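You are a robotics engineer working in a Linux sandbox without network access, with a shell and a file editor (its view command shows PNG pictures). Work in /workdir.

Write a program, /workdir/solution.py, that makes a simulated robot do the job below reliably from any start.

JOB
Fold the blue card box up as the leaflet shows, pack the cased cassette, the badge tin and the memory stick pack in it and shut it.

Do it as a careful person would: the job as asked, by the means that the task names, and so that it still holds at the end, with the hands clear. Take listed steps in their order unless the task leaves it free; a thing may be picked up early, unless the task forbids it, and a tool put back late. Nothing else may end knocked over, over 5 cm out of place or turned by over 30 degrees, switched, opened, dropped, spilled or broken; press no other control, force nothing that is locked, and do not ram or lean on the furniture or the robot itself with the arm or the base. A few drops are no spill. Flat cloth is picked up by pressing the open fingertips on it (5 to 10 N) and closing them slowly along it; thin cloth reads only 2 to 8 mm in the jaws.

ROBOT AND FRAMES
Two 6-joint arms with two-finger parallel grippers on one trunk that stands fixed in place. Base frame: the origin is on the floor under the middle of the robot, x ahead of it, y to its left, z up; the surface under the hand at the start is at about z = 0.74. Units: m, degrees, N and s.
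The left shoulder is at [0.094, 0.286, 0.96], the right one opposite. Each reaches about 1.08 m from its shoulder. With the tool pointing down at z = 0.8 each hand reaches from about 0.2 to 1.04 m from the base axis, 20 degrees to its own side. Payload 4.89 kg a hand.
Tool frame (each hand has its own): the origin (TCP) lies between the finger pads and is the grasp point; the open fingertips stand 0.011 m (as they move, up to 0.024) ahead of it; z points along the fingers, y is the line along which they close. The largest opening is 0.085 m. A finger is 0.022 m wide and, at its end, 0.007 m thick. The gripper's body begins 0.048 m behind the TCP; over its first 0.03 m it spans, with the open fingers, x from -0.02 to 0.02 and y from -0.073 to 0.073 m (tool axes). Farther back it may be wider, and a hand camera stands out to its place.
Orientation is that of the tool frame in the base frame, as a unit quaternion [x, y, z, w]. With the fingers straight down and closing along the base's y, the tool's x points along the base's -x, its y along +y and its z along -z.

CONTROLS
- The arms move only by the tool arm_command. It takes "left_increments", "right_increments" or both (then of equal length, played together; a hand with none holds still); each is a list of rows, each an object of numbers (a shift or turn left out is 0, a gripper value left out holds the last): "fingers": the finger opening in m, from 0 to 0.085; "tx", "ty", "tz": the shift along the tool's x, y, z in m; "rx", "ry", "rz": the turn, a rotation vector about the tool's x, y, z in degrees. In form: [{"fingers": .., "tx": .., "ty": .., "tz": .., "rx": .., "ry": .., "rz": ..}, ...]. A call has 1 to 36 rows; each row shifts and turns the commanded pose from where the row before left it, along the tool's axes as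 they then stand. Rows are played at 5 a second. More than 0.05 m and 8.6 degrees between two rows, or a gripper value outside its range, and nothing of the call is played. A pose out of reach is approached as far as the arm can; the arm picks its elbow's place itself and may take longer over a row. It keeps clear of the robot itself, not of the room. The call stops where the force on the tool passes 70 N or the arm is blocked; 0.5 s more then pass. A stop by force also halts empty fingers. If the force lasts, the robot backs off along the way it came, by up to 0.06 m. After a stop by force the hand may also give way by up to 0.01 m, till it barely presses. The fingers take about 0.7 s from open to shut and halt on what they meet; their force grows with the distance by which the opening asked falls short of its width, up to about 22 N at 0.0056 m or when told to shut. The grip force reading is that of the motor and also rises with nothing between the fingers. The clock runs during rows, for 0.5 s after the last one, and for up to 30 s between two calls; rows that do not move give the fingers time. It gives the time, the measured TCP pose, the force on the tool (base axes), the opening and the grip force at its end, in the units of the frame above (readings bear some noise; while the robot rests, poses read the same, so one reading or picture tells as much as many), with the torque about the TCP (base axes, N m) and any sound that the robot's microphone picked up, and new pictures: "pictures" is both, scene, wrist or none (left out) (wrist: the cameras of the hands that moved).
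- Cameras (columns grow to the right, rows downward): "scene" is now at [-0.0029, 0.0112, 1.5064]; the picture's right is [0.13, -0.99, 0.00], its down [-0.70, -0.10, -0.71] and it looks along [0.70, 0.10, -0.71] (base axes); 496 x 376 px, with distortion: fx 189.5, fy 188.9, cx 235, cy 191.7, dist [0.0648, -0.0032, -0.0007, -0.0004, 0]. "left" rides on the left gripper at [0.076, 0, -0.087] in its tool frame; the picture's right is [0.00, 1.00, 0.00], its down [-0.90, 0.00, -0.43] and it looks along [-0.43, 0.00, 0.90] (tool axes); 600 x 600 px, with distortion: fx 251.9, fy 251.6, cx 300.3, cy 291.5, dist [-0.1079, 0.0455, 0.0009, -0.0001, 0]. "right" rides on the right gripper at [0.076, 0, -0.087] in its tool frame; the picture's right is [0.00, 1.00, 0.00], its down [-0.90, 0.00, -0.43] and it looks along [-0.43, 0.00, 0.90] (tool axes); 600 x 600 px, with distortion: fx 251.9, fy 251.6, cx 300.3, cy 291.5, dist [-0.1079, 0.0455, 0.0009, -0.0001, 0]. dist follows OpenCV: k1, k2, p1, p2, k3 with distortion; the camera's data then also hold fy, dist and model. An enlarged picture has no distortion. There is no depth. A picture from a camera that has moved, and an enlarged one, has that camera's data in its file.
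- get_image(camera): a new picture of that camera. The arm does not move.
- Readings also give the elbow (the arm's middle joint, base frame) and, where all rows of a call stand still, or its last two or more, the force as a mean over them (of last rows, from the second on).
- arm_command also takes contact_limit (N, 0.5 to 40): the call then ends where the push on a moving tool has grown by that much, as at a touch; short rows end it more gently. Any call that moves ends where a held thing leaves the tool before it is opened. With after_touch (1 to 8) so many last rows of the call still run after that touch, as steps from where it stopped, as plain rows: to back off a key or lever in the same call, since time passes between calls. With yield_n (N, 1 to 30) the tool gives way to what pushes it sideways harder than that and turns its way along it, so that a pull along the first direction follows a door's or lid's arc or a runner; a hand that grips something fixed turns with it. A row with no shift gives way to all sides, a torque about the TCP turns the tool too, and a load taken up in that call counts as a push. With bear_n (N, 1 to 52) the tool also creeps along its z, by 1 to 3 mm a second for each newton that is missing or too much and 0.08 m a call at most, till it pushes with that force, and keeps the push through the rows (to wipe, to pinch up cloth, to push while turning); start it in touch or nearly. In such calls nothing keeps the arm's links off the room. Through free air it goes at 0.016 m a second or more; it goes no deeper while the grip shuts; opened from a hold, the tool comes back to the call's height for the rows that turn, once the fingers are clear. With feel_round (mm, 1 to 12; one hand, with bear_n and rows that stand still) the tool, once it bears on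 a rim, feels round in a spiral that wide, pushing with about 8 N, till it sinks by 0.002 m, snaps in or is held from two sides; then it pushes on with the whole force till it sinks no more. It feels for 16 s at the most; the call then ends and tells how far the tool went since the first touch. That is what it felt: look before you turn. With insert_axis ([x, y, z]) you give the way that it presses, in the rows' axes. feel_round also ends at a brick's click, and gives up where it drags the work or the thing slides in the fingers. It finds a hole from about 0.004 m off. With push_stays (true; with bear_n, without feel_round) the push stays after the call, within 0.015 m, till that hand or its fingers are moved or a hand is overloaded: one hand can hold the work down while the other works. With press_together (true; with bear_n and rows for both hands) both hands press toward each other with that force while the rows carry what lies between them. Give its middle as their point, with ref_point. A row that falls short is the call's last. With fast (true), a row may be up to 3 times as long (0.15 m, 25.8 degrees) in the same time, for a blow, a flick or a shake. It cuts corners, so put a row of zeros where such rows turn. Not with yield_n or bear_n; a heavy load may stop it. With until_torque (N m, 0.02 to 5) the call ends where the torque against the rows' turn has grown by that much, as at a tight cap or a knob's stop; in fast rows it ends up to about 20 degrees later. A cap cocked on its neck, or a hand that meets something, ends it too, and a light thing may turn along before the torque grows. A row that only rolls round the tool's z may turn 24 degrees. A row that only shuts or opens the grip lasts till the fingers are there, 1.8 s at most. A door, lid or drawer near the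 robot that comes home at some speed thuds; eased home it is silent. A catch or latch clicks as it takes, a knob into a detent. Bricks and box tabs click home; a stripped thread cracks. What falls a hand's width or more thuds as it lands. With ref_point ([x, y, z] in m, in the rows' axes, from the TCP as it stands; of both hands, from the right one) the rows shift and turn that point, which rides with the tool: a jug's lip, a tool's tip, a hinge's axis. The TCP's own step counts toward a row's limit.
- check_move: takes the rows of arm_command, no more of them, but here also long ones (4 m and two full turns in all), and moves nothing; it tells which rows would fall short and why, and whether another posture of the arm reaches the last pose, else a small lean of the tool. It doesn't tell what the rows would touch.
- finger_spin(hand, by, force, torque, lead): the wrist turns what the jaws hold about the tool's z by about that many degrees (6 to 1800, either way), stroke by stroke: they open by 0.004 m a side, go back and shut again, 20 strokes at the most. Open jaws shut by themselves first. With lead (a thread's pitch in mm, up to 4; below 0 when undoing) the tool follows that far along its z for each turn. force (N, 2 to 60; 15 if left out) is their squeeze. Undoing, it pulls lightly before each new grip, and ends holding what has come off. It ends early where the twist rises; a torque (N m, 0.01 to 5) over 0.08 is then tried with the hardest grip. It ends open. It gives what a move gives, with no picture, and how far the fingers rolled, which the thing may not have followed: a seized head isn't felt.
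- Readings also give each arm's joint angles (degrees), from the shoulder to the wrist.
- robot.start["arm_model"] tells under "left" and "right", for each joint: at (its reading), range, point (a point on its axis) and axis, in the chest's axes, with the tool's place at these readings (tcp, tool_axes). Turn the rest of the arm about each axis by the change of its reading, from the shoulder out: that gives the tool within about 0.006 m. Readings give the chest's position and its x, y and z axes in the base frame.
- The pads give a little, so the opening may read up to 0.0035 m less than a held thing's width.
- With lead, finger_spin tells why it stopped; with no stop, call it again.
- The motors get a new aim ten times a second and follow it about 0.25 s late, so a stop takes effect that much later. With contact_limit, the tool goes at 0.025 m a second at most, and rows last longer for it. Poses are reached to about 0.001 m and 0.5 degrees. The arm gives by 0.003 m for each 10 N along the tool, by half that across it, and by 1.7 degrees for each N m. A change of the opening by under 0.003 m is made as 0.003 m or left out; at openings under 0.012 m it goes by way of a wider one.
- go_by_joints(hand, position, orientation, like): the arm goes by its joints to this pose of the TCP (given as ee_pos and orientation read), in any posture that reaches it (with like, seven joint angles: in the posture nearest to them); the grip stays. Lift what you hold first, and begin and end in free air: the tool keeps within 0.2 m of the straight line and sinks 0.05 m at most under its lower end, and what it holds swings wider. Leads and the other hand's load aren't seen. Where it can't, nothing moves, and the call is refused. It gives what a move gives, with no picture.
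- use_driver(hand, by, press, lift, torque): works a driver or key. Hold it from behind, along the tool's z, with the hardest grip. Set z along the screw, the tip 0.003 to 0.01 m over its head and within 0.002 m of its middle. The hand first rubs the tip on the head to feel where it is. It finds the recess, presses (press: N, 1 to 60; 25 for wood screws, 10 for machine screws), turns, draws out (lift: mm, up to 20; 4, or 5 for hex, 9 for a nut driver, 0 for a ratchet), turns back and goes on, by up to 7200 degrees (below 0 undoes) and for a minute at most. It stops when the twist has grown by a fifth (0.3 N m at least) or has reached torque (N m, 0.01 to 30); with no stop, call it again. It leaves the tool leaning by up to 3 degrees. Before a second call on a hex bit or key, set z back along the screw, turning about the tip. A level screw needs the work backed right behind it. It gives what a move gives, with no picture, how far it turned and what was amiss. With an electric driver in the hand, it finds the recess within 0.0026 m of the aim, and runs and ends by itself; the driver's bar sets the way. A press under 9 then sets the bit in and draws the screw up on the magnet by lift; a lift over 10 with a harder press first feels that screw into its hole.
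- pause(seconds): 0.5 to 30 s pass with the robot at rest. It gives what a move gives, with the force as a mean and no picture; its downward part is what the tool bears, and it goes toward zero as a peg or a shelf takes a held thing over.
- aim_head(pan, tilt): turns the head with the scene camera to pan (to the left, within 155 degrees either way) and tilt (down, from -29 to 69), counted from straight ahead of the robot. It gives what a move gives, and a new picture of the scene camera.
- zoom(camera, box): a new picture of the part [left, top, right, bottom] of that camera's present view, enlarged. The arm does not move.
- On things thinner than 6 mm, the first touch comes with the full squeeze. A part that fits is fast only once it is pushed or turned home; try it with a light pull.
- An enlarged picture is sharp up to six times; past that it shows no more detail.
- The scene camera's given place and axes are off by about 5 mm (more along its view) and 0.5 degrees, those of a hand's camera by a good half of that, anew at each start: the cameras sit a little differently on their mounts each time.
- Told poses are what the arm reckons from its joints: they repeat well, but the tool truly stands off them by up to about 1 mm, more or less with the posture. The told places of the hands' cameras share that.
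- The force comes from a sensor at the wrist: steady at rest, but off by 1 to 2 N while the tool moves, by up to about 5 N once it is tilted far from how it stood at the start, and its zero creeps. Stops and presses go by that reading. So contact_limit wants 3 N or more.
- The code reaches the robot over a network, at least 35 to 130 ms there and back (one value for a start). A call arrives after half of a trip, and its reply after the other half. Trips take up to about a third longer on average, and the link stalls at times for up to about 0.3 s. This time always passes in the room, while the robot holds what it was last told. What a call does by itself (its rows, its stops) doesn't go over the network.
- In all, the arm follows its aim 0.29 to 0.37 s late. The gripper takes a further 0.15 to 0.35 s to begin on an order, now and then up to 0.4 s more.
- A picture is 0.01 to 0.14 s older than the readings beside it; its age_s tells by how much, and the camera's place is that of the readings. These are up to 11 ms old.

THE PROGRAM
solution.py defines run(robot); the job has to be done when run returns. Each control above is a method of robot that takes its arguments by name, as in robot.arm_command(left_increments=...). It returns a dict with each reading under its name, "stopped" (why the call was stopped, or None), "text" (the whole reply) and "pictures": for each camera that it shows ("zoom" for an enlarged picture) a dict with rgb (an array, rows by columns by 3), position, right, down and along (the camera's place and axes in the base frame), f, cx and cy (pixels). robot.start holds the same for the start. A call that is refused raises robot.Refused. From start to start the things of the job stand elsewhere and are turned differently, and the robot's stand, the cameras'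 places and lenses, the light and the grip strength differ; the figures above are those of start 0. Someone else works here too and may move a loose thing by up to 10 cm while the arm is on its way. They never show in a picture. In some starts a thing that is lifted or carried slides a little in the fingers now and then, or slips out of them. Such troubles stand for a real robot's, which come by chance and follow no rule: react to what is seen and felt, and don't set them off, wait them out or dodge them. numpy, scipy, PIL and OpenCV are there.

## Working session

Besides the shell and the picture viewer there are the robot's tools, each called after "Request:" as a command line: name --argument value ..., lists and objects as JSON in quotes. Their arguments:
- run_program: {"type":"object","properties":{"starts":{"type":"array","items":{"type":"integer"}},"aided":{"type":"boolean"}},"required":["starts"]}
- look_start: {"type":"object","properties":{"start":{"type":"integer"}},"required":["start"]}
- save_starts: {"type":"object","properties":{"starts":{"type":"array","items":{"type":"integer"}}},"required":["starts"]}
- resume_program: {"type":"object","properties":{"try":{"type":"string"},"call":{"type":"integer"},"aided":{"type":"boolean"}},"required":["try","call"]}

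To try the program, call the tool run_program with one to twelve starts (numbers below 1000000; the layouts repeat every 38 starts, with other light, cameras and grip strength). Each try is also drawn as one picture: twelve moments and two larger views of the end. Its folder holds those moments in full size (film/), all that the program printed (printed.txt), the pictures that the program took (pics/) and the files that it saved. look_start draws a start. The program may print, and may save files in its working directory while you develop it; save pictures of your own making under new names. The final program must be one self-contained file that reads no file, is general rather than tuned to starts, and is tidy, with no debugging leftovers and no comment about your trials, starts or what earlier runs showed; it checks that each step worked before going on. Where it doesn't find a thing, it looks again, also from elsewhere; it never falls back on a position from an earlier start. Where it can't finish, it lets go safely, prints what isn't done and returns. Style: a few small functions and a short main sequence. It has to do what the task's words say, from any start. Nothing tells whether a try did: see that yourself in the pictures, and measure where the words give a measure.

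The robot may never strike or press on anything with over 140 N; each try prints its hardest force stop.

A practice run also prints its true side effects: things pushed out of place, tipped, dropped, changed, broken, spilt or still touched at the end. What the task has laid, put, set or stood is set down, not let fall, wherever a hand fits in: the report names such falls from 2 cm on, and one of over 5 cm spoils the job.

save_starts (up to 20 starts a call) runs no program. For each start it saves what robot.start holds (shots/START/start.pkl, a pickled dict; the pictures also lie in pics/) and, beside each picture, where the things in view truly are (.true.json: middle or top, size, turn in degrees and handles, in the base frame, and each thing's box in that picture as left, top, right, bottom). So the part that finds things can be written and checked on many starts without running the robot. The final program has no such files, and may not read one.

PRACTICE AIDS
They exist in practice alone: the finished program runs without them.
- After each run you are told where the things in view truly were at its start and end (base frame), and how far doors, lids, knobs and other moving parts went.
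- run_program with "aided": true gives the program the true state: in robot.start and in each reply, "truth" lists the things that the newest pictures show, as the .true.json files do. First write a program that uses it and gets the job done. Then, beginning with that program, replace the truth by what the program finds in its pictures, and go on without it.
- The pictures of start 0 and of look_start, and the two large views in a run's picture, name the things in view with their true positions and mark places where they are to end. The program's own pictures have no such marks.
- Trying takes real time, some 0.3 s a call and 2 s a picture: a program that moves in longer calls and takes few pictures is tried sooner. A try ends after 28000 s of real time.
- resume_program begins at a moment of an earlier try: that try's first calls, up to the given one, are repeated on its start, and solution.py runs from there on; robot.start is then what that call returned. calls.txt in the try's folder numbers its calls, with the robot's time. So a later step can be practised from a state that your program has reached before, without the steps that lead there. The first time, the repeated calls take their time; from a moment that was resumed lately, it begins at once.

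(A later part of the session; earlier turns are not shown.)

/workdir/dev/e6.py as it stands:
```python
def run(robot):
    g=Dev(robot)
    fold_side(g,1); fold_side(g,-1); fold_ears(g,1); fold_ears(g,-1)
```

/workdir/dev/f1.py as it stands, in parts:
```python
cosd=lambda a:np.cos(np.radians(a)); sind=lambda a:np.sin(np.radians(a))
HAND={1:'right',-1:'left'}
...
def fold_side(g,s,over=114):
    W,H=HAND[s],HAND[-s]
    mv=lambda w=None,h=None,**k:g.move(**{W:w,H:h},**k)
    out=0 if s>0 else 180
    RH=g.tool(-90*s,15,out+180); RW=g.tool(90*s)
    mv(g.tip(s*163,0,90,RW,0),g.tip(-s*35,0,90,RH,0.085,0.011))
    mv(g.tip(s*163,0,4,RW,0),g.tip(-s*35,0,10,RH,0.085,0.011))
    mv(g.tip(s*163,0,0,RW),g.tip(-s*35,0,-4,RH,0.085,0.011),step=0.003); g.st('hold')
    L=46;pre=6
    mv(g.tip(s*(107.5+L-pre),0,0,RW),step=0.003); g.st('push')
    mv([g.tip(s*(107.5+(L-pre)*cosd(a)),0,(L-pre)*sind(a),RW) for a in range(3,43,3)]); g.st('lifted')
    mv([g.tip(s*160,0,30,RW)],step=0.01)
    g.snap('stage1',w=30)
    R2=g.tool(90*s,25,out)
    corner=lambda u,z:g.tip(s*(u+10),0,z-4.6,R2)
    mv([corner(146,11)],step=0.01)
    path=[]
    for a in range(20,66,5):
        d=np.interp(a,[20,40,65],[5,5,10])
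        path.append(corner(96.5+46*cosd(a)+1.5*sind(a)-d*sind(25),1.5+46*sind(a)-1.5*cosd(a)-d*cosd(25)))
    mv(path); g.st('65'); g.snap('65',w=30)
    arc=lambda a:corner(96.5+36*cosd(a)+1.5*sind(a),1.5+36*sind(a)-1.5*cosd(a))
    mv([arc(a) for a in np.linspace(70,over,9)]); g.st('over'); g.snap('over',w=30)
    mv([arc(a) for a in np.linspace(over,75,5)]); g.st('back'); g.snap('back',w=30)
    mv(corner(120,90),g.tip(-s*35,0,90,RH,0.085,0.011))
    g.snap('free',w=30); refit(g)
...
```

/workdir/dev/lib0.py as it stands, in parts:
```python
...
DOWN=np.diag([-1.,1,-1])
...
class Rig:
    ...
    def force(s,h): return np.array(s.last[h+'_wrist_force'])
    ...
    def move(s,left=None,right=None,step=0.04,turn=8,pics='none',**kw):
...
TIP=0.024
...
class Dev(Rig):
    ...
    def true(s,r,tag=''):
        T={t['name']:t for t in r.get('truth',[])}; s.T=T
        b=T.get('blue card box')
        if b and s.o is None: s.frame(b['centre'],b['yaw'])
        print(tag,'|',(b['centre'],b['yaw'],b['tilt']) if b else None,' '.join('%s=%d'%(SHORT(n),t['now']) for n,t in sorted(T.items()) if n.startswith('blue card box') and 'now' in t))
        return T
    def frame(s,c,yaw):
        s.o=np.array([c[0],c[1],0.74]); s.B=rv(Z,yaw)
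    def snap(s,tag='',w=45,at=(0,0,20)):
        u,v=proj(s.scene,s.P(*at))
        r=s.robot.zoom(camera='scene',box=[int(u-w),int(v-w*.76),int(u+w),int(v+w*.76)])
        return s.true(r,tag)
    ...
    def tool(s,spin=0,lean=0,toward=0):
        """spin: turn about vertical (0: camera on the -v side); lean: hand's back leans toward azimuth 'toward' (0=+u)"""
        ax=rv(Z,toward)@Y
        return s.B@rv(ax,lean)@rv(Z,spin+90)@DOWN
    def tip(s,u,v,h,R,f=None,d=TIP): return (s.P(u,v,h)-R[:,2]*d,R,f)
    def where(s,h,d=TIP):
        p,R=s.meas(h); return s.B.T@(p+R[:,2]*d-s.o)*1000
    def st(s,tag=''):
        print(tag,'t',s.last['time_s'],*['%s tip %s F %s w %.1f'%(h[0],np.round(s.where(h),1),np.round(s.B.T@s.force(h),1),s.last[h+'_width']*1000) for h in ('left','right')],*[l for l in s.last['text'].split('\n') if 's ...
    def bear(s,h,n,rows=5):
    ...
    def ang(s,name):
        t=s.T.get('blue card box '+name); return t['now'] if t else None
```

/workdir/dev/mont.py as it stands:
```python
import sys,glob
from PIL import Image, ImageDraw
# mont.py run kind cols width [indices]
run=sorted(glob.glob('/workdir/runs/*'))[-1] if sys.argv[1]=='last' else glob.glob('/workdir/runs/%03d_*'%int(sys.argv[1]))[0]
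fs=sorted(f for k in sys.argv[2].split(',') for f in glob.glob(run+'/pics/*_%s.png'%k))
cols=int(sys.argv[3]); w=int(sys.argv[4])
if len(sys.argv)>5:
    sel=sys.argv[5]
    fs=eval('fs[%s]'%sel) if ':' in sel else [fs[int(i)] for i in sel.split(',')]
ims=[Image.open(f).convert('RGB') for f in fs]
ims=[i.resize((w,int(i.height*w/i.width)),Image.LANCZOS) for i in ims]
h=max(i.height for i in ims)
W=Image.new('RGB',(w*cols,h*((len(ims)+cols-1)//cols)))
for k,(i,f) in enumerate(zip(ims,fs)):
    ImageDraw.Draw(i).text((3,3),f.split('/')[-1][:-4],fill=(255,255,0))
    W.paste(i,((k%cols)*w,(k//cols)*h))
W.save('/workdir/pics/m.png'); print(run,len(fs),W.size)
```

View /workdir/pics/m.png

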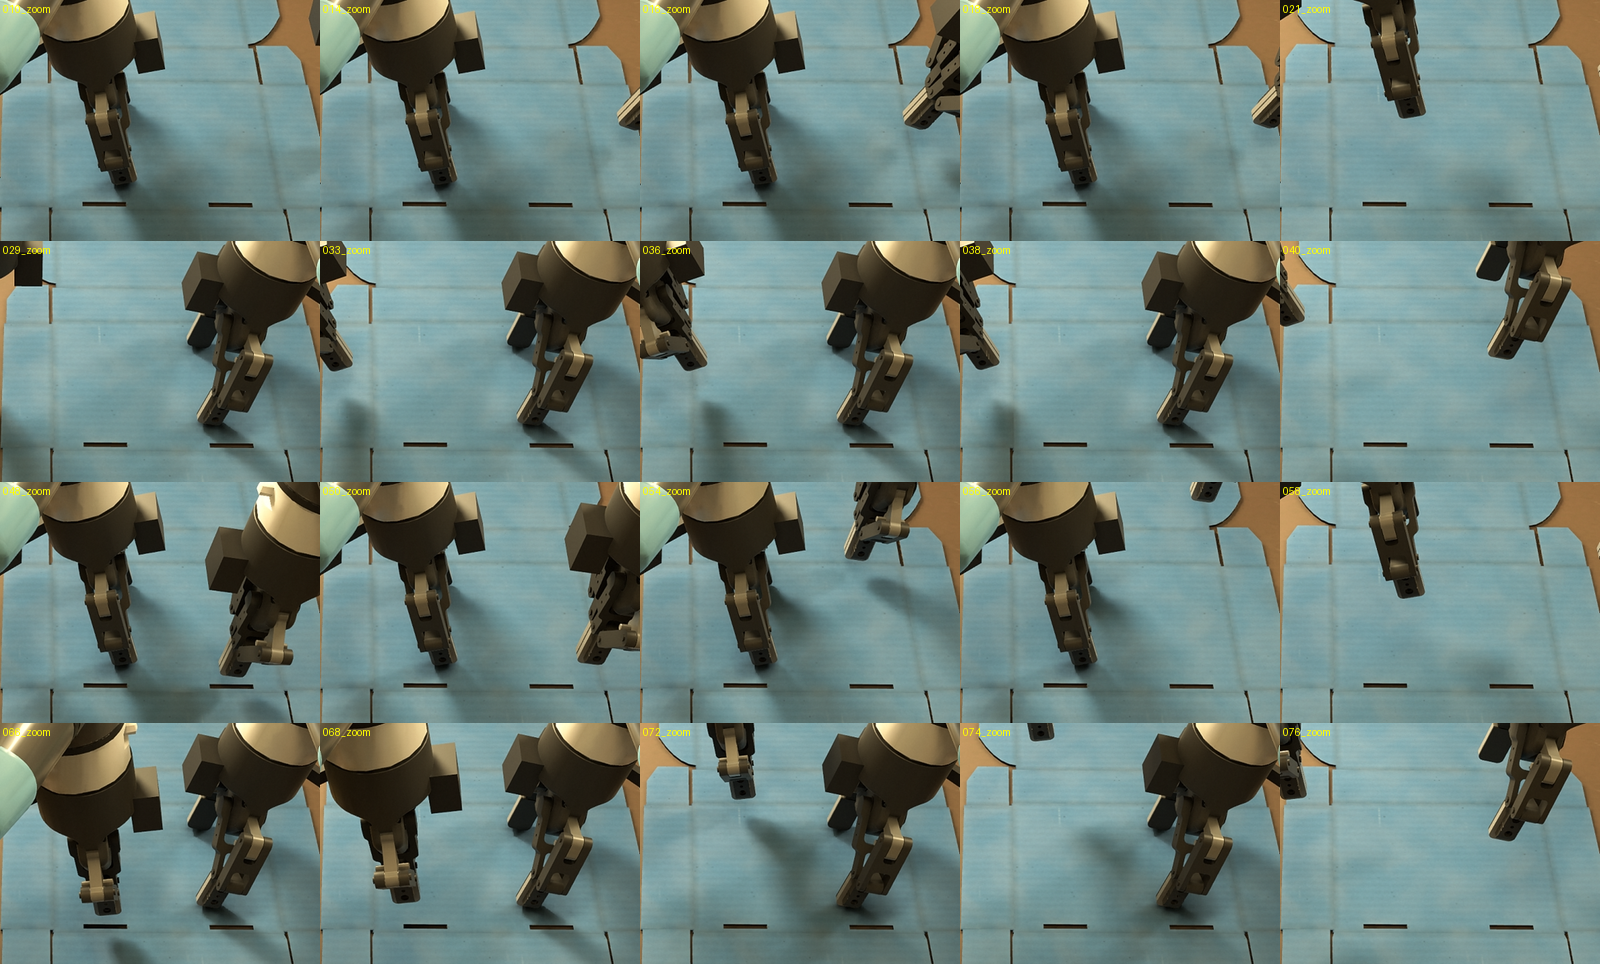

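```bash
cd /workdir/dev; cat > e7.py <<'EOF'
def run(robot):
    g=Dev(robot)
    for s in (1,-1):
        W,H=HAND[s],HAND[-s]
        mv=lambda w=None,h=None,**k:g.move(**{W:w,H:h},**k)
        out=0 if s>0 else 180
        RH=g.tool(-90*s,15,out+180); RW=g.tool(90*s,0 if s>0 else 3,out+180)
        mv(g.tip(s*163,0,90,RW,0),g.tip(-s*35,0,90,RH,0.085,0.011))
        mv(g.tip(s*163,0,4,RW,0),g.tip(-s*35,0,10,RH,0.085,0.011))
        mv(g.tip(s*163,0,0,RW),g.tip(-s*35,0,-9,RH,0.085,0.011),step=0.003); g.st('hold')
        z0=0 if s>0 else 0.5
        for F in (12,15,18,22,26):
            u=152-F/2.7
            mv([g.tip(s*163,0,z0,RW)],step=0.01)
            mv(g.tip(s*u,0,z0,RW),step=0.003)
            f=s*(g.B.T@g.force(W))[0]; u+=(f-F)/2.7
            mv(g.tip(s*u,0,z0,RW),step=0.003); g.st('push %d'%F)
            e=s*g.where(W)[0]; pre=e-u; L=45
            for A in (range(3,13,3),range(15,25,3),range(27,40,3)):
                mv([g.tip(s*(e-L+(L-pre)*cosd(a)),0,z0+(L-pre)*sind(a),RW) for a in A]); print('    ',A[-1],np.round(g.where(W),1),g.B.T@g.force(W))
                if np.linalg.norm(g.force(W))<4: break
            mv([g.tip(s*163,0,30,RW)],step=0.01)
            g.snap('stage1',w=45)
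            if g.ang(HAND[s]+' side')>5: break
        mv(g.tip(s*163,0,90,RW,0),g.tip(-s*35,0,90,RH,0.085,0.011))
EOF
cat lib0.py f1.py e7.py > ../solution.py
```

```text
(no output)
```

Request:
run_program --starts '[17]' --aided true

```text
start 17: the program ran to its end; ended at 53 s after 39 calls; force stops 0; side effects: none; picture: runs/010_start17/film.png
truly, at the start (base frame, m): blue card box middle [0.678, -0.099, 0.741], turned -88.0 degrees; cased cassette middle [0.809, 0.136, 0.775], turned 17.0 degrees; blue card box inside top [0.68, -0.099, 0.743], turned -88.0 degrees; badge tin middle [0.535, 0.109, 0.749], turned 157.0 degrees; memory stick pack middle [0.674, 0.143, 0.748], turned -160.0 degrees; blue card box right front ear middle [0.579, -0.221, 0.741], turned to -0.0 degrees (shut 90.0, open 0.0); cover nut middle [0.704, 0.44, 0.855], turned -90.0 degrees; tape echo mix knob middle [0.65, 0.356, 0.778], turned to 135.0 degrees (shut 0.0, open 270.0); blue card box wall top middle [0.553, -0.103, 0.741], turned to -0.0 degrees (shut 90.0, open 0.0); blue card box front wall middle [0.579, -0.102, 0.741], turned to -0.0 degrees (shut 90.0, open 0.0); blue card box inner wall middle [0.527, -0.103, 0.741], turned to 0.0 degrees (shut 90.0, open 0.0); head cover middle [0.704, 0.44, 0.827], turned -90.0 degrees; blue card box right side middle [0.681, -0.218, 0.741], turned to 0.0 degrees (shut 90.0, open 0.0); tape echo repeat knob middle [0.65, 0.398, 0.778], turned to 135.0 degrees (shut 0.0, open 270.0); tape echo time knob middle [0.65, 0.44, 0.778], turned to 135.0 degrees (shut 0.0, open 270.0); blue card box left front ear middle [0.573, 0.017, 0.741], turned to -0.0 degrees (shut 90.0, open 0.0)
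truly, at the end (base frame, m): blue card box middle [0.679, -0.099, 0.741], turned -89.0 degrees; cased cassette middle [0.809, 0.136, 0.775], turned 17.0 degrees; blue card box inside top [0.681, -0.099, 0.743], turned -89.0 degrees; badge tin middle [0.535, 0.109, 0.749], turned 157.0 degrees; memory stick pack middle [0.674, 0.143, 0.748], turned -160.0 degrees; blue card box left side middle [0.676, 0.019, 0.746], turned to 12.1 degrees (shut 90.0, open 0.0); blue card box right side middle [0.683, -0.218, 0.746], turned to 12.5 degrees (shut 90.0, open 0.0); blue card box front wall middle [0.58, -0.102, 0.742], turned to 0.0 degrees (shut 90.0, open 0.0); blue card box back wall middle [0.779, -0.097, 0.742], turned to 0.0 degrees (shut 90.0, open 0.0); blue card box left front ear middle [0.575, 0.017, 0.746], turned to 0.0 degrees (shut 90.0, open 0.0); blue card box left back ear middle [0.775, 0.022, 0.746], turned to 0.1 degrees (shut 90.0, open 0.0); blue card box right back ear middle [0.781, -0.215, 0.746], turned to 0.0 degrees (shut 90.0, open 0.0); blue card box right front ear middle [0.581, -0.22, 0.746], turned to -0.0 degrees (shut 90.0, open 0.0); blue card box wall top middle [0.554, -0.103, 0.742], turned to -0.0 degrees (shut 90.0, open 0.0); blue card box inner wall middle [0.529, -0.103, 0.742], turned to -0.0 degrees (shut 90.0, open 0.0); blue card box lid middle [0.873, -0.094, 0.742], turned to -0.0 degrees (shut 90.0, open 0.0)
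truly, parts that move: blue card box right front ear turns from 90 (shut) to 0 (open) degrees: -0 at the start, -0 to -0 on the way, -0 at the end; tape echo mix knob turns from 0 (shut) to 270 (open) degrees: 135 at the start, 135 to 135 on the way, 135 at the end; blue card box wall top turns from 90 (shut) to 0 (open) degrees: -0 at the start, -0 to -0 on the way, -0 at the end; blue card box front wall turns from 90 (shut) to 0 (open) degrees: -0 at the start, -0 to -0 on the way, 0 at the end; blue card box inner wall turns from 90 (shut) to 0 (open) degrees: 0 at the start, 0 to 0 on the way, -0 at the end; blue card box right side turns from 90 (shut) to 0 (open) degrees: 0 at the start, 0 to 35.3 on the way, 12.5 at the end; tape echo repeat knob turns from 0 (shut) to 270 (open) degrees: 135 at the start, 135 to 135 on the way, 135 at the end; tape echo time knob turns from 0 (shut) to 270 (open) degrees: 135 at the start, 135 to 135 on the way, 135 at the end
 | ([0.678, -0.099, 0.741], -88.0, 0) fw=0 iw=0 lfe=0 rfe=0 rs=0 wt=0
hold t 6.5 l tip [-31.7   0.4  -7.8] F [-3.5 -5.1 28.3] w 85.6 r tip [163.   -0.4   0. ] F [-0.9 -0.3  0.8] w 0.0
push 12 t 10.0 l tip [-31.7   0.5  -7.8] F [-3.9 -4.6 28.6] w 85.6 r tip [152.1  -0.1  -0.2] F [13.6  1.7  2.5] w 0.0
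     12 [151.4  -0.2   7.1] [12.4007  2.6688 -1.6   ]
     24 [143.4   0.2  16.3] [-0.889   0.3312  0.8   ]
stage1 | ([0.678, -0.099, 0.741], -88.0, 0) bw=0 fw=0 iw=0 lbe=0 lfe=0 ls=0 lid=0 rbe=0 rfe=0 rs=0 wt=0
push 15 t 19.2 l tip [-32.1   1.   -8. ] F [-5.2 -4.7 28.8] w 85.6 r tip [151.6   1.    0.1] F [15.8 -0.8  3.3] w 0.0
     12 [150.7   0.7   7.1] [15.6638  1.5543  0.3   ]
     24 [148.6   1.1  14.8] [16.9386  0.8093  1.    ]
     39 [143.    1.1  26.1] [15.8764 -0.9547  7.    ]
stage1 | ([0.679, -0.098, 0.741], -88.0, 0) bw=0 fw=0 iw=0 lbe=0 lfe=0 ls=0 lid=0 rbe=0 rfe=0 rs=12 wt=0
hold t 32.0 l tip [-163.7   -0.7    0.1] F [0.8 0.5 0.7] w 0.0 r tip [31.9  0.9 -8.1] F [ 0.2 -6.4 31.2] w 85.6
push 12 t 35.6 l tip [-153.1    0.4    1.3] F [-11.5  -0.7   1.2] w 0.0 r tip [32.5  1.3 -8.1] F [ 2.1 -5.3 31. ] w 85.6
     12 [-152.3    0.4    7.8] [-9.5418  1.8341 -2.2   ]
     24 [-145.6   -0.2   16. ] [-0.0174 -0.4997 -0.6   ]
stage1 | ([0.679, -0.098, 0.741], -88.0, 0) bw=0 fw=0 iw=0 lbe=0 lfe=0 ls=0 lid=0 rbe=0 rfe=0 rs=12 wt=0
push 15 t 44.9 l tip [-152.7    0.6    0.5] F [-16.1   0.2   3.1] w 0.0 r tip [33.1  1.7 -8. ] F [ 3.  -4.4 30.5] w 85.6
     12 [-152.     0.5    6.2] [-14.7596   1.416   -1.4   ]
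     24 [-149.7    0.5   14.3] [-16.383    0.7722  -0.4   ]
     39 [-144.2    0.7   26.3] [-16.7212  -0.3166   5.5   ]
stage1 | ([0.68, -0.1, 0.741], -89.0, 0) bw=0 fw=0 iw=0 lbe=0 lfe=0 ls=12 lid=0 rbe=0 rfe=0 rs=12 wt=0
```

```bash
cd /workdir/dev; python3 - <<'EOF'
s=open('f1.py').read()
a=s.index("    mv(g.tip(s*163,0,0,RW),g.tip(-s*35,0,-4"); b=s.index("    mv([g.tip(s*160,0,30,RW)]")
s=s[:a]+"""    mv(g.tip(s*163,0,0,RW),g.tip(-s*35,0,-11,RH,0.085,0.011),step=0.003); g.st('hold')
    F=23;u=152-F/2.7
    mv(g.tip(s*u,0,0,RW),step=0.003)
    f=s*(g.B.T@g.force(W))[0]; u+=(f-F)/2.7
    mv(g.tip(s*u,0,0,RW),step=0.003); g.st('push %d'%F)
    e=s*g.where(W)[0]; pre=e-u; L=45
    mv([g.tip(s*(e-L+(L-pre)*cosd(a)),0,(L-pre)*sind(a),RW) for a in range(3,49,3)]); g.st('lifted')
"""+s[b:]
s=s.replace("mv([g.tip(s*160,0,30,RW)],step=0.01)","mv([g.tip(s*146,0,33,RW),g.tip(s*160,0,33,RW)],step=0.01)").replace("w=30","w=40")
open('f1.py','w').write(s)
s=open('lib0.py').read()
s=s.replace("for n,t in sorted(T.items()) if n.startswith('blue card box') and 'now' in t))","for n,t in sorted(T.items()) if n.startswith('blue card box') and abs(t.get('now',0))>0.9))")
s=s.replace("""        print(tag,'t',s.last['time_s'],*['%s tip %s F %s w %.1f'%(h[0],np.round(s.where(h),1),np.round(s.B.T@s.force(h),1),s.last[h+'_width']*1000) for h in ('left','right')],""","""        f=lambda v:','.join('%.1f'%x for x in v)
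        print(tag,*['%s[%s]F[%s]w%.0f'%(h[0].upper(),f(s.where(h,TIP-0.013*(s.last[h+'_width']>0.08))),f(s.B.T@s.force(h)),s.last[h+'_width']*1000) for h in ('left','right')],""")
s+="""
def quiet(fn):
    def run(robot):
        import sys,io
        o=sys.stdout; sys.stdout=open('log.txt','w')
        try: fn(robot)
        except Exception:
            import traceback; traceback.print_exc(file=sys.stdout); traceback.print_exc(file=o)
        finally:
            sys.stdout.close(); sys.stdout=o
    return run
"""
open('lib0.py','w').write(s)
EOF
cat > mk.sh <<'EOF'
#!/bin/bash
cd /workdir/dev; (cat "$@"; echo; echo 'run=quiet(run)') > ../solution.py
EOF
cat > lg.sh <<'EOF'
#!/bin/bash
d=$(ls -d /workdir/runs/* | tail -1); cat $(find $d -name log.txt)
EOF
chmod +x *.sh; ./mk.sh lib0.py f1.py e6.py
```

```text
(no output)
```

Request:
run_program --starts '[17]' --aided true

```text
start 17: the program ran to its end; ended at 98 s after 65 calls; force stops 0; side effects: none; picture: runs/011_start17/film.png
truly, at the start (base frame, m): blue card box middle [0.678, -0.099, 0.741], turned -88.0 degrees; cased cassette middle [0.809, 0.136, 0.775], turned 17.0 degrees; blue card box inside top [0.68, -0.099, 0.743], turned -88.0 degrees; badge tin middle [0.535, 0.109, 0.749], turned 157.0 degrees; memory stick pack middle [0.674, 0.143, 0.748], turned -160.0 degrees; blue card box right front ear middle [0.579, -0.221, 0.741], turned to -0.0 degrees (shut 90.0, open 0.0); cover nut middle [0.704, 0.44, 0.855], turned -90.0 degrees; tape echo mix knob middle [0.65, 0.356, 0.778], turned to 135.0 degrees (shut 0.0, open 270.0); blue card box wall top middle [0.553, -0.103, 0.741], turned to -0.0 degrees (shut 90.0, open 0.0); blue card box front wall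 middle [0.579, -0.102, 0.741], turned to -0.0 degrees (shut 90.0, open 0.0); blue card box inner wall middle [0.527, -0.103, 0.741], turned to 0.0 degrees (shut 90.0, open 0.0); head cover middle [0.704, 0.44, 0.827], turned -90.0 degrees; blue card box right side middle [0.681, -0.218, 0.741], turned to 0.0 degrees (shut 90.0, open 0.0); tape echo repeat knob middle [0.65, 0.398, 0.778], turned to 135.0 degrees (shut 0.0, open 270.0); tape echo time knob middle [0.65, 0.44, 0.778], turned to 135.0 degrees (shut 0.0, open 270.0); blue card box left front ear middle [0.573, 0.017, 0.741], turned to -0.0 degrees (shut 90.0, open 0.0)
truly, at the end (base frame, m): blue card box middle [0.681, -0.105, 0.741], turned -88.0 degrees; cased cassette middle [0.809, 0.136, 0.775], turned 17.0 degrees; blue card box inside top [0.683, -0.105, 0.743], turned -88.0 degrees; badge tin middle [0.535, 0.109, 0.749], turned 157.0 degrees; memory stick pack middle [0.674, 0.143, 0.748], turned -160.0 degrees; blue card box left side middle [0.677, 0.009, 0.756], turned to 41.3 degrees (shut 90.0, open 0.0); blue card box right side middle [0.686, -0.223, 0.749], turned to 18.7 degrees (shut 90.0, open 0.0); blue card box left back ear middle [0.775, 0.013, 0.756], turned to -1.5 degrees (shut 90.0, open 0.0); blue card box left front ear middle [0.575, 0.005, 0.756], turned to -1.5 degrees (shut 90.0, open 0.0); blue card box front wall middle [0.582, -0.109, 0.742], turned to 0.0 degrees (shut 90.0, open 0.0); blue card box back wall middle [0.781, -0.101, 0.742], turned to 0.0 degrees (shut 90.0, open 0.0); blue card box right back ear middle [0.785, -0.218, 0.749], turned to 0.0 degrees (shut 90.0, open 0.0); blue card box right front ear middle [0.585, -0.227, 0.749], turned to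 -0.0 degrees (shut 90.0, open 0.0); blue card box wall top middle [0.556, -0.11, 0.742], turned to -0.0 degrees (shut 90.0, open 0.0); blue card box inner wall middle [0.531, -0.111, 0.742], turned to -0.0 degrees (shut 90.0, open 0.0); blue card box lid middle [0.875, -0.097, 0.742], turned to -0.0 degrees (shut 90.0, open 0.0)
truly, parts that move: blue card box right front ear turns from 90 (shut) to 0 (open) degrees: -0 at the start, -0 to -0 on the way, -0 at the end; tape echo mix knob turns from 0 (shut) to 270 (open) degrees: 135 at the start, 135 to 135 on the way, 135 at the end; blue card box wall top turns from 90 (shut) to 0 (open) degrees: -0 at the start, -0 to -0 on the way, -0 at the end; blue card box front wall turns from 90 (shut) to 0 (open) degrees: -0 at the start, -0 to 0.1 on the way, 0 at the end; blue card box inner wall turns from 90 (shut) to 0 (open) degrees: 0 at the start, 0 to 0 on the way, -0 at the end; blue card box right side turns from 90 (shut) to 0 (open) degrees: 0 at the start, 0 to 44.3 on the way, 18.7 at the end; tape echo repeat knob turns from 0 (shut) to 270 (open) degrees: 135 at the start, 135 to 135 on the way, 135 at the end; tape echo time knob turns from 0 (shut) to 270 (open) degrees: 135 at the start, 135 to 135 on the way, 135 at the end
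```

```bash
cd /workdir; dev/lg.sh; python3 dev/mont.py last zoom 4 330 2,4,7,9,10,12,17,19
```

```text
 | ([0.678, -0.099, 0.741], -88.0, 0) 
hold L[-35.0,0.3,4.7]F[-1.3,-7.6,32.6]w86 R[163.1,0.2,0.0]F[-0.4,-1.4,3.3]w0
push 23 L[-37.0,1.5,4.6]F[-10.4,-5.2,32.6]w86 R[150.0,1.5,0.2]F[22.7,0.7,1.3]w0
lifted L[-37.6,1.8,4.5]F[-11.0,-4.3,31.5]w86 R[137.3,1.6,31.4]F[20.0,0.5,14.6]w0
stage1 | ([0.679, -0.096, 0.741], -88.0, 0) rs=17
65 L[-37.2,1.9,4.5]F[-9.1,-4.1,31.8]w86 R[123.0,0.4,27.8]F[0.1,-0.9,-0.6]w0
65 | ([0.679, -0.097, 0.741], -88.0, 0) rs=18
over L[-37.1,2.0,4.5]F[-8.8,-3.4,32.2]w86 R[92.6,0.4,29.8]F[-0.4,-0.7,-0.7]w0
over | ([0.679, -0.097, 0.741], -88.0, 0) rs=18
back L[-37.0,1.7,4.6]F[-8.9,-3.6,31.9]w86 R[117.1,0.3,30.3]F[-0.2,-1.3,-0.7]w0
back | ([0.679, -0.097, 0.741], -88.0, 0) rs=18
free | ([0.679, -0.097, 0.741], -88.0, 0) rs=18
hold L[-163.2,-0.1,-0.1]F[-0.0,-0.6,1.3]w0 R[35.3,1.2,4.6]F[-0.5,-6.6,35.1]w86
push 23 L[-150.7,1.2,0.0]F[-22.0,-0.7,2.9]w0 R[36.7,1.7,4.7]F[5.7,-7.3,37.2]w86
lifted L[-137.0,1.3,32.0]F[-19.2,-1.0,12.6]w0 R[37.6,2.1,4.4]F[7.5,-5.7,36.5]w86
stage1 | ([0.68, -0.099, 0.741], -89.0, 0) ls=18 rs=18
65 L[-124.4,-0.3,28.6]F[-5.2,0.5,1.2]w0 R[37.5,2.3,4.4]F[6.3,-5.4,37.3]w86
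65 | ([0.68, -0.099, 0.741], -89.0, 0) ls=60 rs=18
over L[-94.5,0.4,31.4]F[-4.2,0.3,3.8]w0 R[37.4,2.4,4.4]F[6.6,-5.0,37.3]w86
over | ([0.68, -0.099, 0.741], -89.0, 0) ls=107 rs=18
back L[-117.8,-0.2,30.6]F[-0.9,0.0,1.3]w0 R[37.4,2.4,4.4]F[6.5,-5.1,37.3]w86
back | ([0.68, -0.099, 0.741], -89.0, 0) ls=70 rs=18
free | ([0.681, -0.104, 0.741], -88.0, 0) ls=54 rs=18
hold L[-34.7,0.5,5.2]F[-1.3,-2.4,10.5]w86 R[129.8,-109.6,88.8]F[-0.9,0.3,0.7]w0
over L[-34.7,0.7,5.1]F[-1.0,-1.4,10.9]w86 R[51.1,-68.4,20.8]F[-0.0,-0.4,-0.4]w0
over | ([0.681, -0.104, 0.741], -88.0, 0) ls=54 rs=18
back | ([0.681, -0.104, 0.741], -88.0, 0) ls=54 rs=18
over L[-34.8,0.5,5.2]F[1.6,-0.1,10.7]w86 R[51.0,68.2,21.5]F[-0.3,-0.8,0.4]w0
over | ([0.681, -0.104, 0.741], -88.0, 0) ls=54 rs=18
back | ([0.681, -0.104, 0.741], -88.0, 0) ls=54 rs=18
free | ([0.681, -0.104, 0.741], -88.0, 0) ls=54 rs=18
hold L[-129.5,-110.0,89.5]F[0.1,0.2,0.8]w0 R[35.5,0.4,5.1]F[-0.4,-1.0,10.6]w86
over L[-50.9,-68.5,21.9]F[0.2,-0.2,0.4]w0 R[35.8,1.2,5.1]F[1.6,-0.7,11.3]w86
over | ([0.681, -0.105, 0.741], -88.0, 0) lfe=-1 ls=41 rs=18
back | ([0.681, -0.105, 0.741], -88.0, 0) lfe=-1 ls=41 rs=18
over L[-51.0,66.9,21.8]F[-0.3,0.3,0.6]w0 R[35.8,1.3,5.1]F[2.8,-1.2,11.2]w86
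over | ([0.681, -0.105, 0.741], -88.0, 0) lbe=-1 ls=41 rs=18
back | ([0.681, -0.105, 0.741], -88.0, 0) lbe=-1 ls=41 rs=18
free | ([0.681, -0.105, 0.741], -88.0, 0) lbe=-1 lfe=-1 ls=41 rs=18
/workdir/runs/011_start17 8 (1320, 498)
```

View /workdir/pics/m.png

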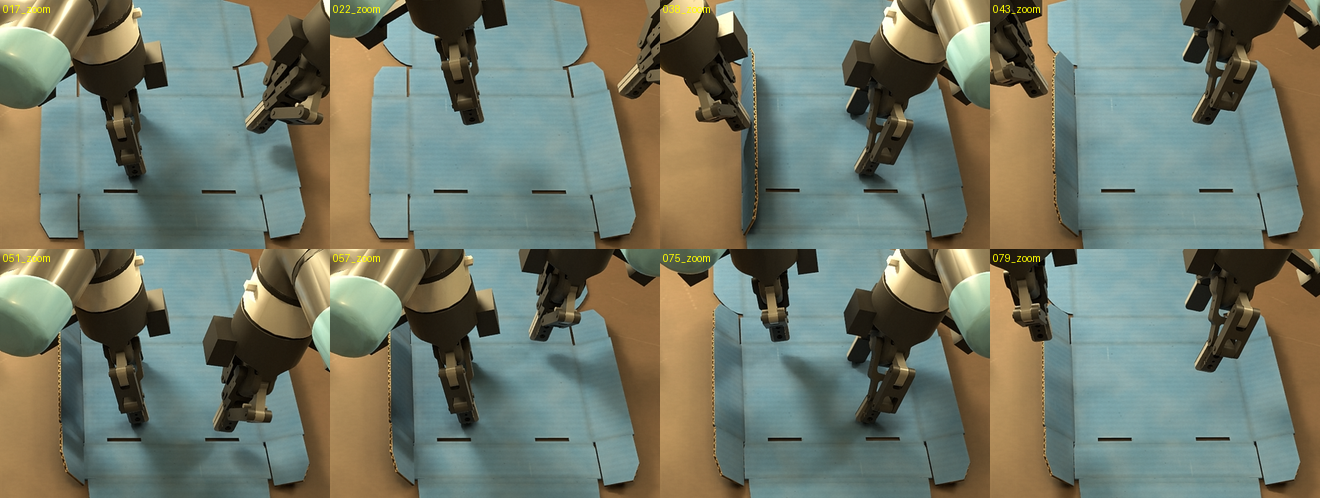

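```bash
cd /workdir/dev; cat > e8.py <<'EOF'
def lift(g,s):
    W,H=HAND[s],HAND[-s]
    mv=lambda w=None,h=None,**k:g.move(**{W:w,H:h},**k)
    out=0 if s>0 else 180
    RH=g.tool(-90*s,20,out+180); RW=g.tool(90*s)
    mv(g.tip(s*163,0,90,RW,0),g.tip(-s*35,0,90,RH,0.085,0.011))
    mv(g.tip(s*163,0,4,RW,0),g.tip(-s*35,0,10,RH,0.085,0.011))
    mv(g.tip(s*163,0,0,RW),g.tip(-s*35,0,-12,RH,0.085,0.011),step=0.003); g.st('hold')
    F=21;u=152-F/2.7
    mv(g.tip(s*u,0,0,RW),step=0.003)
    f=s*(g.B.T@g.force(W))[0]; u+=(f-F)/2.7
    mv(g.tip(s*u,0,0,RW),step=0.003); g.st('push %d'%F)
    e=s*g.where(W)[0]; pre=e-u; L=45
    mv([g.tip(s*(e-L+(L-pre)*cosd(a)),0,(L-pre)*sind(a),RW) for a in range(3,58,3)]); g.st('lifted')
    g.snap('lifted')
    mv([g.tip(s*(e-L+(L+3)*cosd(50)),0,(L)*sind(50),RW),g.tip(s*160,0,33,RW)],step=0.005)
    g.snap('stage1',w=40)
    hu=e-10.3-45
    R2=g.tool(90*s,15,out)
    corner=lambda u,z:g.tip(s*(u+10.6),0,z-2.8,R2)
    mv([corner(147,7.5)],step=0.01)
    path=[corner(hu+45*cosd(a)+1.5*sind(a)-10*sind(15),1.5+45*sind(a)-1.5*cosd(a)-10*cosd(15)) for a in range(22,76,6)]
    mv(path); g.st('70'); g.snap('70',w=40)
    arc=lambda a:corner(hu+35*cosd(a)+1.5*sind(a),1.5+35*sind(a)-1.5*cosd(a))
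    return mv,arc
def run(robot):
    g=Dev(robot)
    mv,arc=lift(g,1)
    last=70
    for over,wait in ((120,0),(120,20),(150,0),(165,0),(176,0),(176,20)):
        mv([arc(a) for a in np.linspace(last,over,10)]); g.st('over %d'%over); g.snap('over',w=40)
        if wait: robot.pause(seconds=wait); g.last=robot.pause(seconds=1); g.st('waited')
        last=over*0.56-22
        mv([arc(a) for a in np.linspace(over,last,12)]); g.st('back'); g.snap('back',w=40)
    for i in range(3):
        robot.pause(seconds=30); g.snap('later',w=40)
EOF
./mk.sh lib0.py f1.py e8.py
```

```text
(no output)
```

Request:
run_program --starts '[17]' --aided true

```text
start 17: the program ran to its end; ended at 192 s after 47 calls; force stops 0; side effects: set box is still touched; picture: runs/012_start17/film.png
truly, at the start (base frame, m): blue card box middle [0.678, -0.099, 0.741], turned -88.0 degrees; cased cassette middle [0.809, 0.136, 0.775], turned 17.0 degrees; blue card box inside top [0.68, -0.099, 0.743], turned -88.0 degrees; badge tin middle [0.535, 0.109, 0.749], turned 157.0 degrees; memory stick pack middle [0.674, 0.143, 0.748], turned -160.0 degrees; blue card box right front ear middle [0.579, -0.221, 0.741], turned to -0.0 degrees (shut 90.0, open 0.0); cover nut middle [0.704, 0.44, 0.855], turned -90.0 degrees; tape echo mix knob middle [0.65, 0.356, 0.778], turned to 135.0 degrees (shut 0.0, open 270.0); blue card box wall top middle [0.553, -0.103, 0.741], turned to -0.0 degrees (shut 90.0, open 0.0); blue card box front wall middle [0.579, -0.102, 0.741], turned to -0.0 degrees (shut 90.0, open 0.0); blue card box inner wall middle [0.527, -0.103, 0.741], turned to 0.0 degrees (shut 90.0, open 0.0); head cover middle [0.704, 0.44, 0.827],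 turned -90.0 degrees; blue card box right side middle [0.681, -0.218, 0.741], turned to 0.0 degrees (shut 90.0, open 0.0); tape echo repeat knob middle [0.65, 0.398, 0.778], turned to 135.0 degrees (shut 0.0, open 270.0); tape echo time knob middle [0.65, 0.44, 0.778], turned to 135.0 degrees (shut 0.0, open 270.0); blue card box left front ear middle [0.573, 0.017, 0.741], turned to -0.0 degrees (shut 90.0, open 0.0)
truly, at the end (base frame, m): blue card box middle [0.681, -0.099, 0.741], turned -88.0 degrees; cased cassette middle [0.809, 0.136, 0.775], turned 17.0 degrees; blue card box inside top [0.682, -0.099, 0.743], turned -88.0 degrees; badge tin middle [0.535, 0.109, 0.749], turned 157.0 degrees; memory stick pack middle [0.674, 0.143, 0.748], turned -160.0 degrees; blue card box right side middle [0.683, -0.193, 0.764], turned to 96.2 degrees (shut 90.0, open 0.0); blue card box left side middle [0.677, 0.02, 0.742], turned to 0.2 degrees (shut 90.0, open 0.0); blue card box right front ear middle [0.591, -0.215, 0.766], turned to -45.1 degrees (shut 90.0, open 0.0); blue card box right back ear middle [0.775, -0.208, 0.766], turned to -45.2 degrees (shut 90.0, open 0.0); blue card box front wall middle [0.581, -0.102, 0.742], turned to 0.1 degrees (shut 90.0, open 0.0); blue card box back wall middle [0.78, -0.096, 0.741], turned to 0.1 degrees (shut 90.0, open 0.0); blue card box left back ear middle [0.776, 0.023, 0.742], turned to 0.2 degrees (shut 90.0, open 0.0); blue card box left front ear middle [0.575, 0.017, 0.742], turned to 0.0 degrees (shut 90.0, open 0.0); blue card box wall top middle [0.555, -0.102, 0.742], turned to -0.0 degrees (shut 90.0, open 0.0); blue card box inner wall middle [0.53, -0.103, 0.742], turned to -0.0 degrees (shut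 90.0, open 0.0); blue card box lid middle [0.874, -0.093, 0.742], turned to -0.1 degrees (shut 90.0, open 0.0)
truly, parts that move: blue card box right front ear turns from 90 (shut) to 0 (open) degrees: -0 at the start, -78.9 to -0 on the way, -45.1 at the end; tape echo mix knob turns from 0 (shut) to 270 (open) degrees: 135 at the start, 135 to 135 on the way, 135 at the end; blue card box wall top turns from 90 (shut) to 0 (open) degrees: -0 at the start, -0 to -0 on the way, -0 at the end; blue card box front wall turns from 90 (shut) to 0 (open) degrees: -0 at the start, -0 to 0.1 on the way, 0.1 at the end; blue card box inner wall turns from 90 (shut) to 0 (open) degrees: 0 at the start, 0 to 0 on the way, -0 at the end; blue card box right side turns from 90 (shut) to 0 (open) degrees: 0 at the start, 0 to 160.8 on the way, 96.2 at the end; tape echo repeat knob turns from 0 (shut) to 270 (open) degrees: 135 at the start, 135 to 135 on the way, 135 at the end; tape echo time knob turns from 0 (shut) to 270 (open) degrees: 135 at the start, 135 to 135 on the way, 135 at the end
```

```bash
cd /workdir; dev/lg.sh | sed 's/L\[[^R]*R/R/'
```

```text
 | ([0.678, -0.099, 0.741], -88.0, 0) 
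hold R[162.7,0.3,0.0]F[-0.7,0.1,0.6]w0
push 21 R[151.5,0.8,0.0]F[19.0,0.4,1.6]w0
lifted R[132.0,1.6,37.3]F[14.2,-0.8,15.4]w0
lifted | ([0.679, -0.098, 0.741], -88.0, 0) rs=55
stage1 | ([0.679, -0.098, 0.741], -88.0, 0) rs=24
70 R[122.7,0.9,30.5]F[4.1,-0.1,-0.1]w0
70 | ([0.679, -0.098, 0.741], -88.0, 0) rs=66
over 120 R[91.2,0.9,30.7]F[3.6,1.4,2.9]w0
over | ([0.679, -0.098, 0.741], -88.0, 0) rs=116
back R[132.1,0.3,21.8]F[-0.1,-1.4,0.0]w0
back | ([0.679, -0.098, 0.741], -88.0, 0) rs=58
over 120 R[91.1,0.4,29.8]F[2.9,-0.6,2.6]w0
over | ([0.679, -0.098, 0.741], -88.0, 0) rs=116
waited R[90.9,0.6,29.7]F[2.1,-0.1,2.4]w0
back R[131.9,0.4,22.0]F[0.4,-0.6,0.4]w0
back | ([0.679, -0.098, 0.741], -88.0, 0) rs=69
over 150 R[80.0,0.4,21.1]F[9.3,-1.6,8.8]w0
over | ([0.679, -0.098, 0.741], -88.0, 0) rbe=-11 rfe=-11 rs=140
back R[124.7,0.2,28.3]F[0.2,-0.8,-0.4]w0
back | ([0.679, -0.098, 0.741], -88.0, 0) rbe=-1 rfe=-1 rs=75
over 165 R[77.2,0.7,18.0]F[13.2,-6.3,22.3]w0
over | ([0.679, -0.098, 0.741], -88.0, 0) rbe=-27 rfe=-27 rs=147
back R[119.1,0.3,30.4]F[0.4,-0.9,0.2]w0
back | ([0.679, -0.098, 0.741], -88.0, 0) rbe=-18 rfe=-18 rs=81
over 176 R[73.8,0.6,10.9]F[10.0,-7.6,24.6]w0
over | ([0.679, -0.098, 0.741], -88.0, 0) rbe=-73 rfe=-73 rs=160
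back R[115.4,0.5,32.1]F[0.1,-0.6,-0.1]w0
back | ([0.68, -0.098, 0.741], -88.0, 0) rbe=-36 rfe=-36 rs=87
over 176 R[73.4,0.6,10.8]F[5.3,-4.7,19.1]w0
over | ([0.68, -0.098, 0.741], -88.0, 0) rbe=-77 rfe=-77 rs=160
waited R[73.1,1.2,10.8]F[6.7,-3.3,19.2]w0
back R[116.1,0.4,32.5]F[-0.2,-0.8,0.4]w0
back | ([0.68, -0.098, 0.741], -88.0, 0) rbe=-45 rfe=-45 rs=96
later | ([0.68, -0.098, 0.741], -88.0, 0) rbe=-45 rfe=-45 rs=96
later | ([0.68, -0.098, 0.741], -88.0, 0) rbe=-45 rfe=-45 rs=96
later | ([0.681, -0.099, 0.741], -88.0, 0) rbe=-45 rfe=-45 rs=96
```

```bash
cd /workdir/dev; ls -la --time-style=full-iso ../runs/012_start17 | head -5; cat > f1.py <<'EOF'
cosd=lambda a:np.cos(np.radians(a)); sind=lambda a:np.sin(np.radians(a))
HAND={1:'right',-1:'left'}
OPEN=0.011
def refit(g):
    b=g.T['blue card box']; yaw=b['yaw']
    P={n[14:]:np.array(t['pivot']) for n,t in g.T.items() if n.startswith('blue card box ') and 'pivot' in t}
    if 'left side' in P and 'right side' in P:
        d=P['right side']-P['left side']; yaw=(yaw+np.degrees(np.arctan2(d[1],d[0])))/2
    g.frame(b['centre'],yaw)
def hold(g,t):
    while t>0: g.last=g.robot.pause(seconds=min(t,30)); t-=30
def drag(g,c,yaw,at=(0,30)):
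    R=g.tool(0)
    g.move(right=g.tip(*at,90,R,0.085,OPEN)); g.move(right=g.tip(*at,8,R,None,OPEN)); g.move(right=g.tip(*at,-2,R,None,OPEN),step=0.003); g.st('press')
    g.frame(c,yaw); R=g.tool(0)
    g.move(right=g.tip(*at,-2,R,None,OPEN),step=0.012,turn=4); g.st('dragged')
    g.move(right=g.tip(*at,90,R,None,OPEN)); g.move(right=g.tip(160,0,120,g.tool(90),None,OPEN)); g.snap('dragged',w=60); refit(g)
def fold_side(g,s,over=139,wait=30):
    W,H=HAND[s],HAND[-s]
    mv=lambda w=None,h=None,**k:g.move(**{W:w,H:h},**k)
    out=0 if s>0 else 180
    RH=g.tool(-90*s,20,out+180); RW=g.tool(90*s)
    mv(g.tip(s*163,0,90,RW,0),g.tip(-s*35,0,90,RH,0.085,0.011))
    mv(g.tip(s*163,0,4,RW,0),g.tip(-s*35,0,10,RH,0.085,0.011))
    mv(g.tip(s*163,0,0,RW),g.tip(-s*35,0,-12,RH,0.085,0.011),step=0.003); g.st('hold')
    F=21;u=152-F/2.7
    mv(g.tip(s*u,0,0,RW),step=0.003)
    f=s*(g.B.T@g.force(W))[0]; u+=(f-F)/2.7
    mv(g.tip(s*u,0,0,RW),step=0.003); g.st('push %d'%F)
    e=s*g.where(W)[0]; pre=e-u; L=45
    mv([g.tip(s*(e-L+(L-pre)*cosd(a)),0,(L-pre)*sind(a),RW) for a in range(3,58,3)]); g.st('lifted')
    mv([g.tip(s*(e-L+(L+3)*cosd(50)),0,(L)*sind(50),RW),g.tip(s*160,0,33,RW)],step=0.005)
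    hu=e-10.3-45
    R2=g.tool(90*s,15,out)
    corner=lambda u,z:g.tip(s*(u+10.6),0,z-2.8,R2)
    mv([corner(147,7.5)],step=0.01)
    path=[corner(hu+45*cosd(a)+1.5*sind(a)-10*sind(15),1.5+45*sind(a)-1.5*cosd(a)-10*cosd(15)) for a in range(22,76,6)]
    arc=lambda a:corner(hu+35*cosd(a)+1.5*sind(a),1.5+35*sind(a)-1.5*cosd(a))
    mv(path+[arc(a) for a in np.linspace(78,over,10)]); g.st('over'); g.snap('over',w=40)
    hold(g,wait); g.st('held')
    mv([arc(a) for a in np.linspace(over,60,8)])
    mv(corner(130,90)); mv(None,g.tip(-s*35,0,10,RH,0.085,0.011),step=0.005); mv(None,g.tip(-s*35,0,90,RH,0.085,0.011))
    g.snap('free',w=40); refit(g)
def fold_ears(g,s,over=160,wait=5):
    W,H=HAND[s],HAND[-s]
    mv=lambda w=None,h=None,**k:g.move(**{W:w,H:h},**k)
    out=0 if s>0 else 180
    RH=g.tool(-90*s,20,out+180); RW=g.tool(90*s,5,out)
    mv(g.tip(s*130,-110,90,RW,0),g.tip(-s*40,0,90,RH,0.085,0.011))
    mv(None,g.tip(-s*40,0,10,RH,0.085,0.011))
    mv(None,g.tip(-s*40,0,0,RH,0.085,0.011),step=0.003); g.st('hold')
    for e in (-1,1):
        def arc(a,z=20):
            d=np.array([-sind(a),cosd(a)]); n=np.array([cosd(a),sind(a)])
            c=np.array([99,73.5])+34*d+1.5*n+np.array([10.5*np.clip(n[0]*3,-1,1),11*np.clip(n[1]*3,-1,1)])
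            return g.tip(s*c[0],e*c[1],z,RW)
        mv([arc(-25,70),arc(-25)])
        mv([arc(a) for a in np.linspace(-25,over,22)]); g.st('over'); g.snap('over',w=40); hold(g,wait)
        mv([arc(a) for a in np.linspace(over,65,8)]+[arc(65,70)]); g.snap('back',w=40)
    mv(g.tip(s*130,0,90,RW),g.tip(-s*35,0,90,RH,0.085,0.011))
    g.snap('free',w=40); refit(g)
EOF
cat > e9.py <<'EOF'
def run(robot):
    g=Dev(robot)
    g.move(left=([0.6,0.25,0.95],DOWN))
    drag(g,(0.609,-0.115),-90)
    fold_side(g,1,wait=30); fold_side(g,-1,wait=90); fold_ears(g,1,wait=0); fold_ears(g,-1,wait=10)
    for n,t in g.T.items():
        if 'pivot' in t and 'box' in n: print(n,np.round(g.B.T@(np.array(t['pivot'])-g.o)*1000))
EOF
./mk.sh lib0.py f1.py e9.py
```

```text
total 1248
drwxr-xr-x  4 agent agent    4096 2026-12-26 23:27:33.734981922 +0000 .
drwxr-xr-x 13 agent agent    4096 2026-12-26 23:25:41.778977200 +0000 ..
-rw-r--r--  1 agent agent     858 1970-01-01 00:00:00.000000000 +0000 calls.txt
drwxr-xr-x  2 agent agent    4096 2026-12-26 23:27:33.726981922 +0000 film
```

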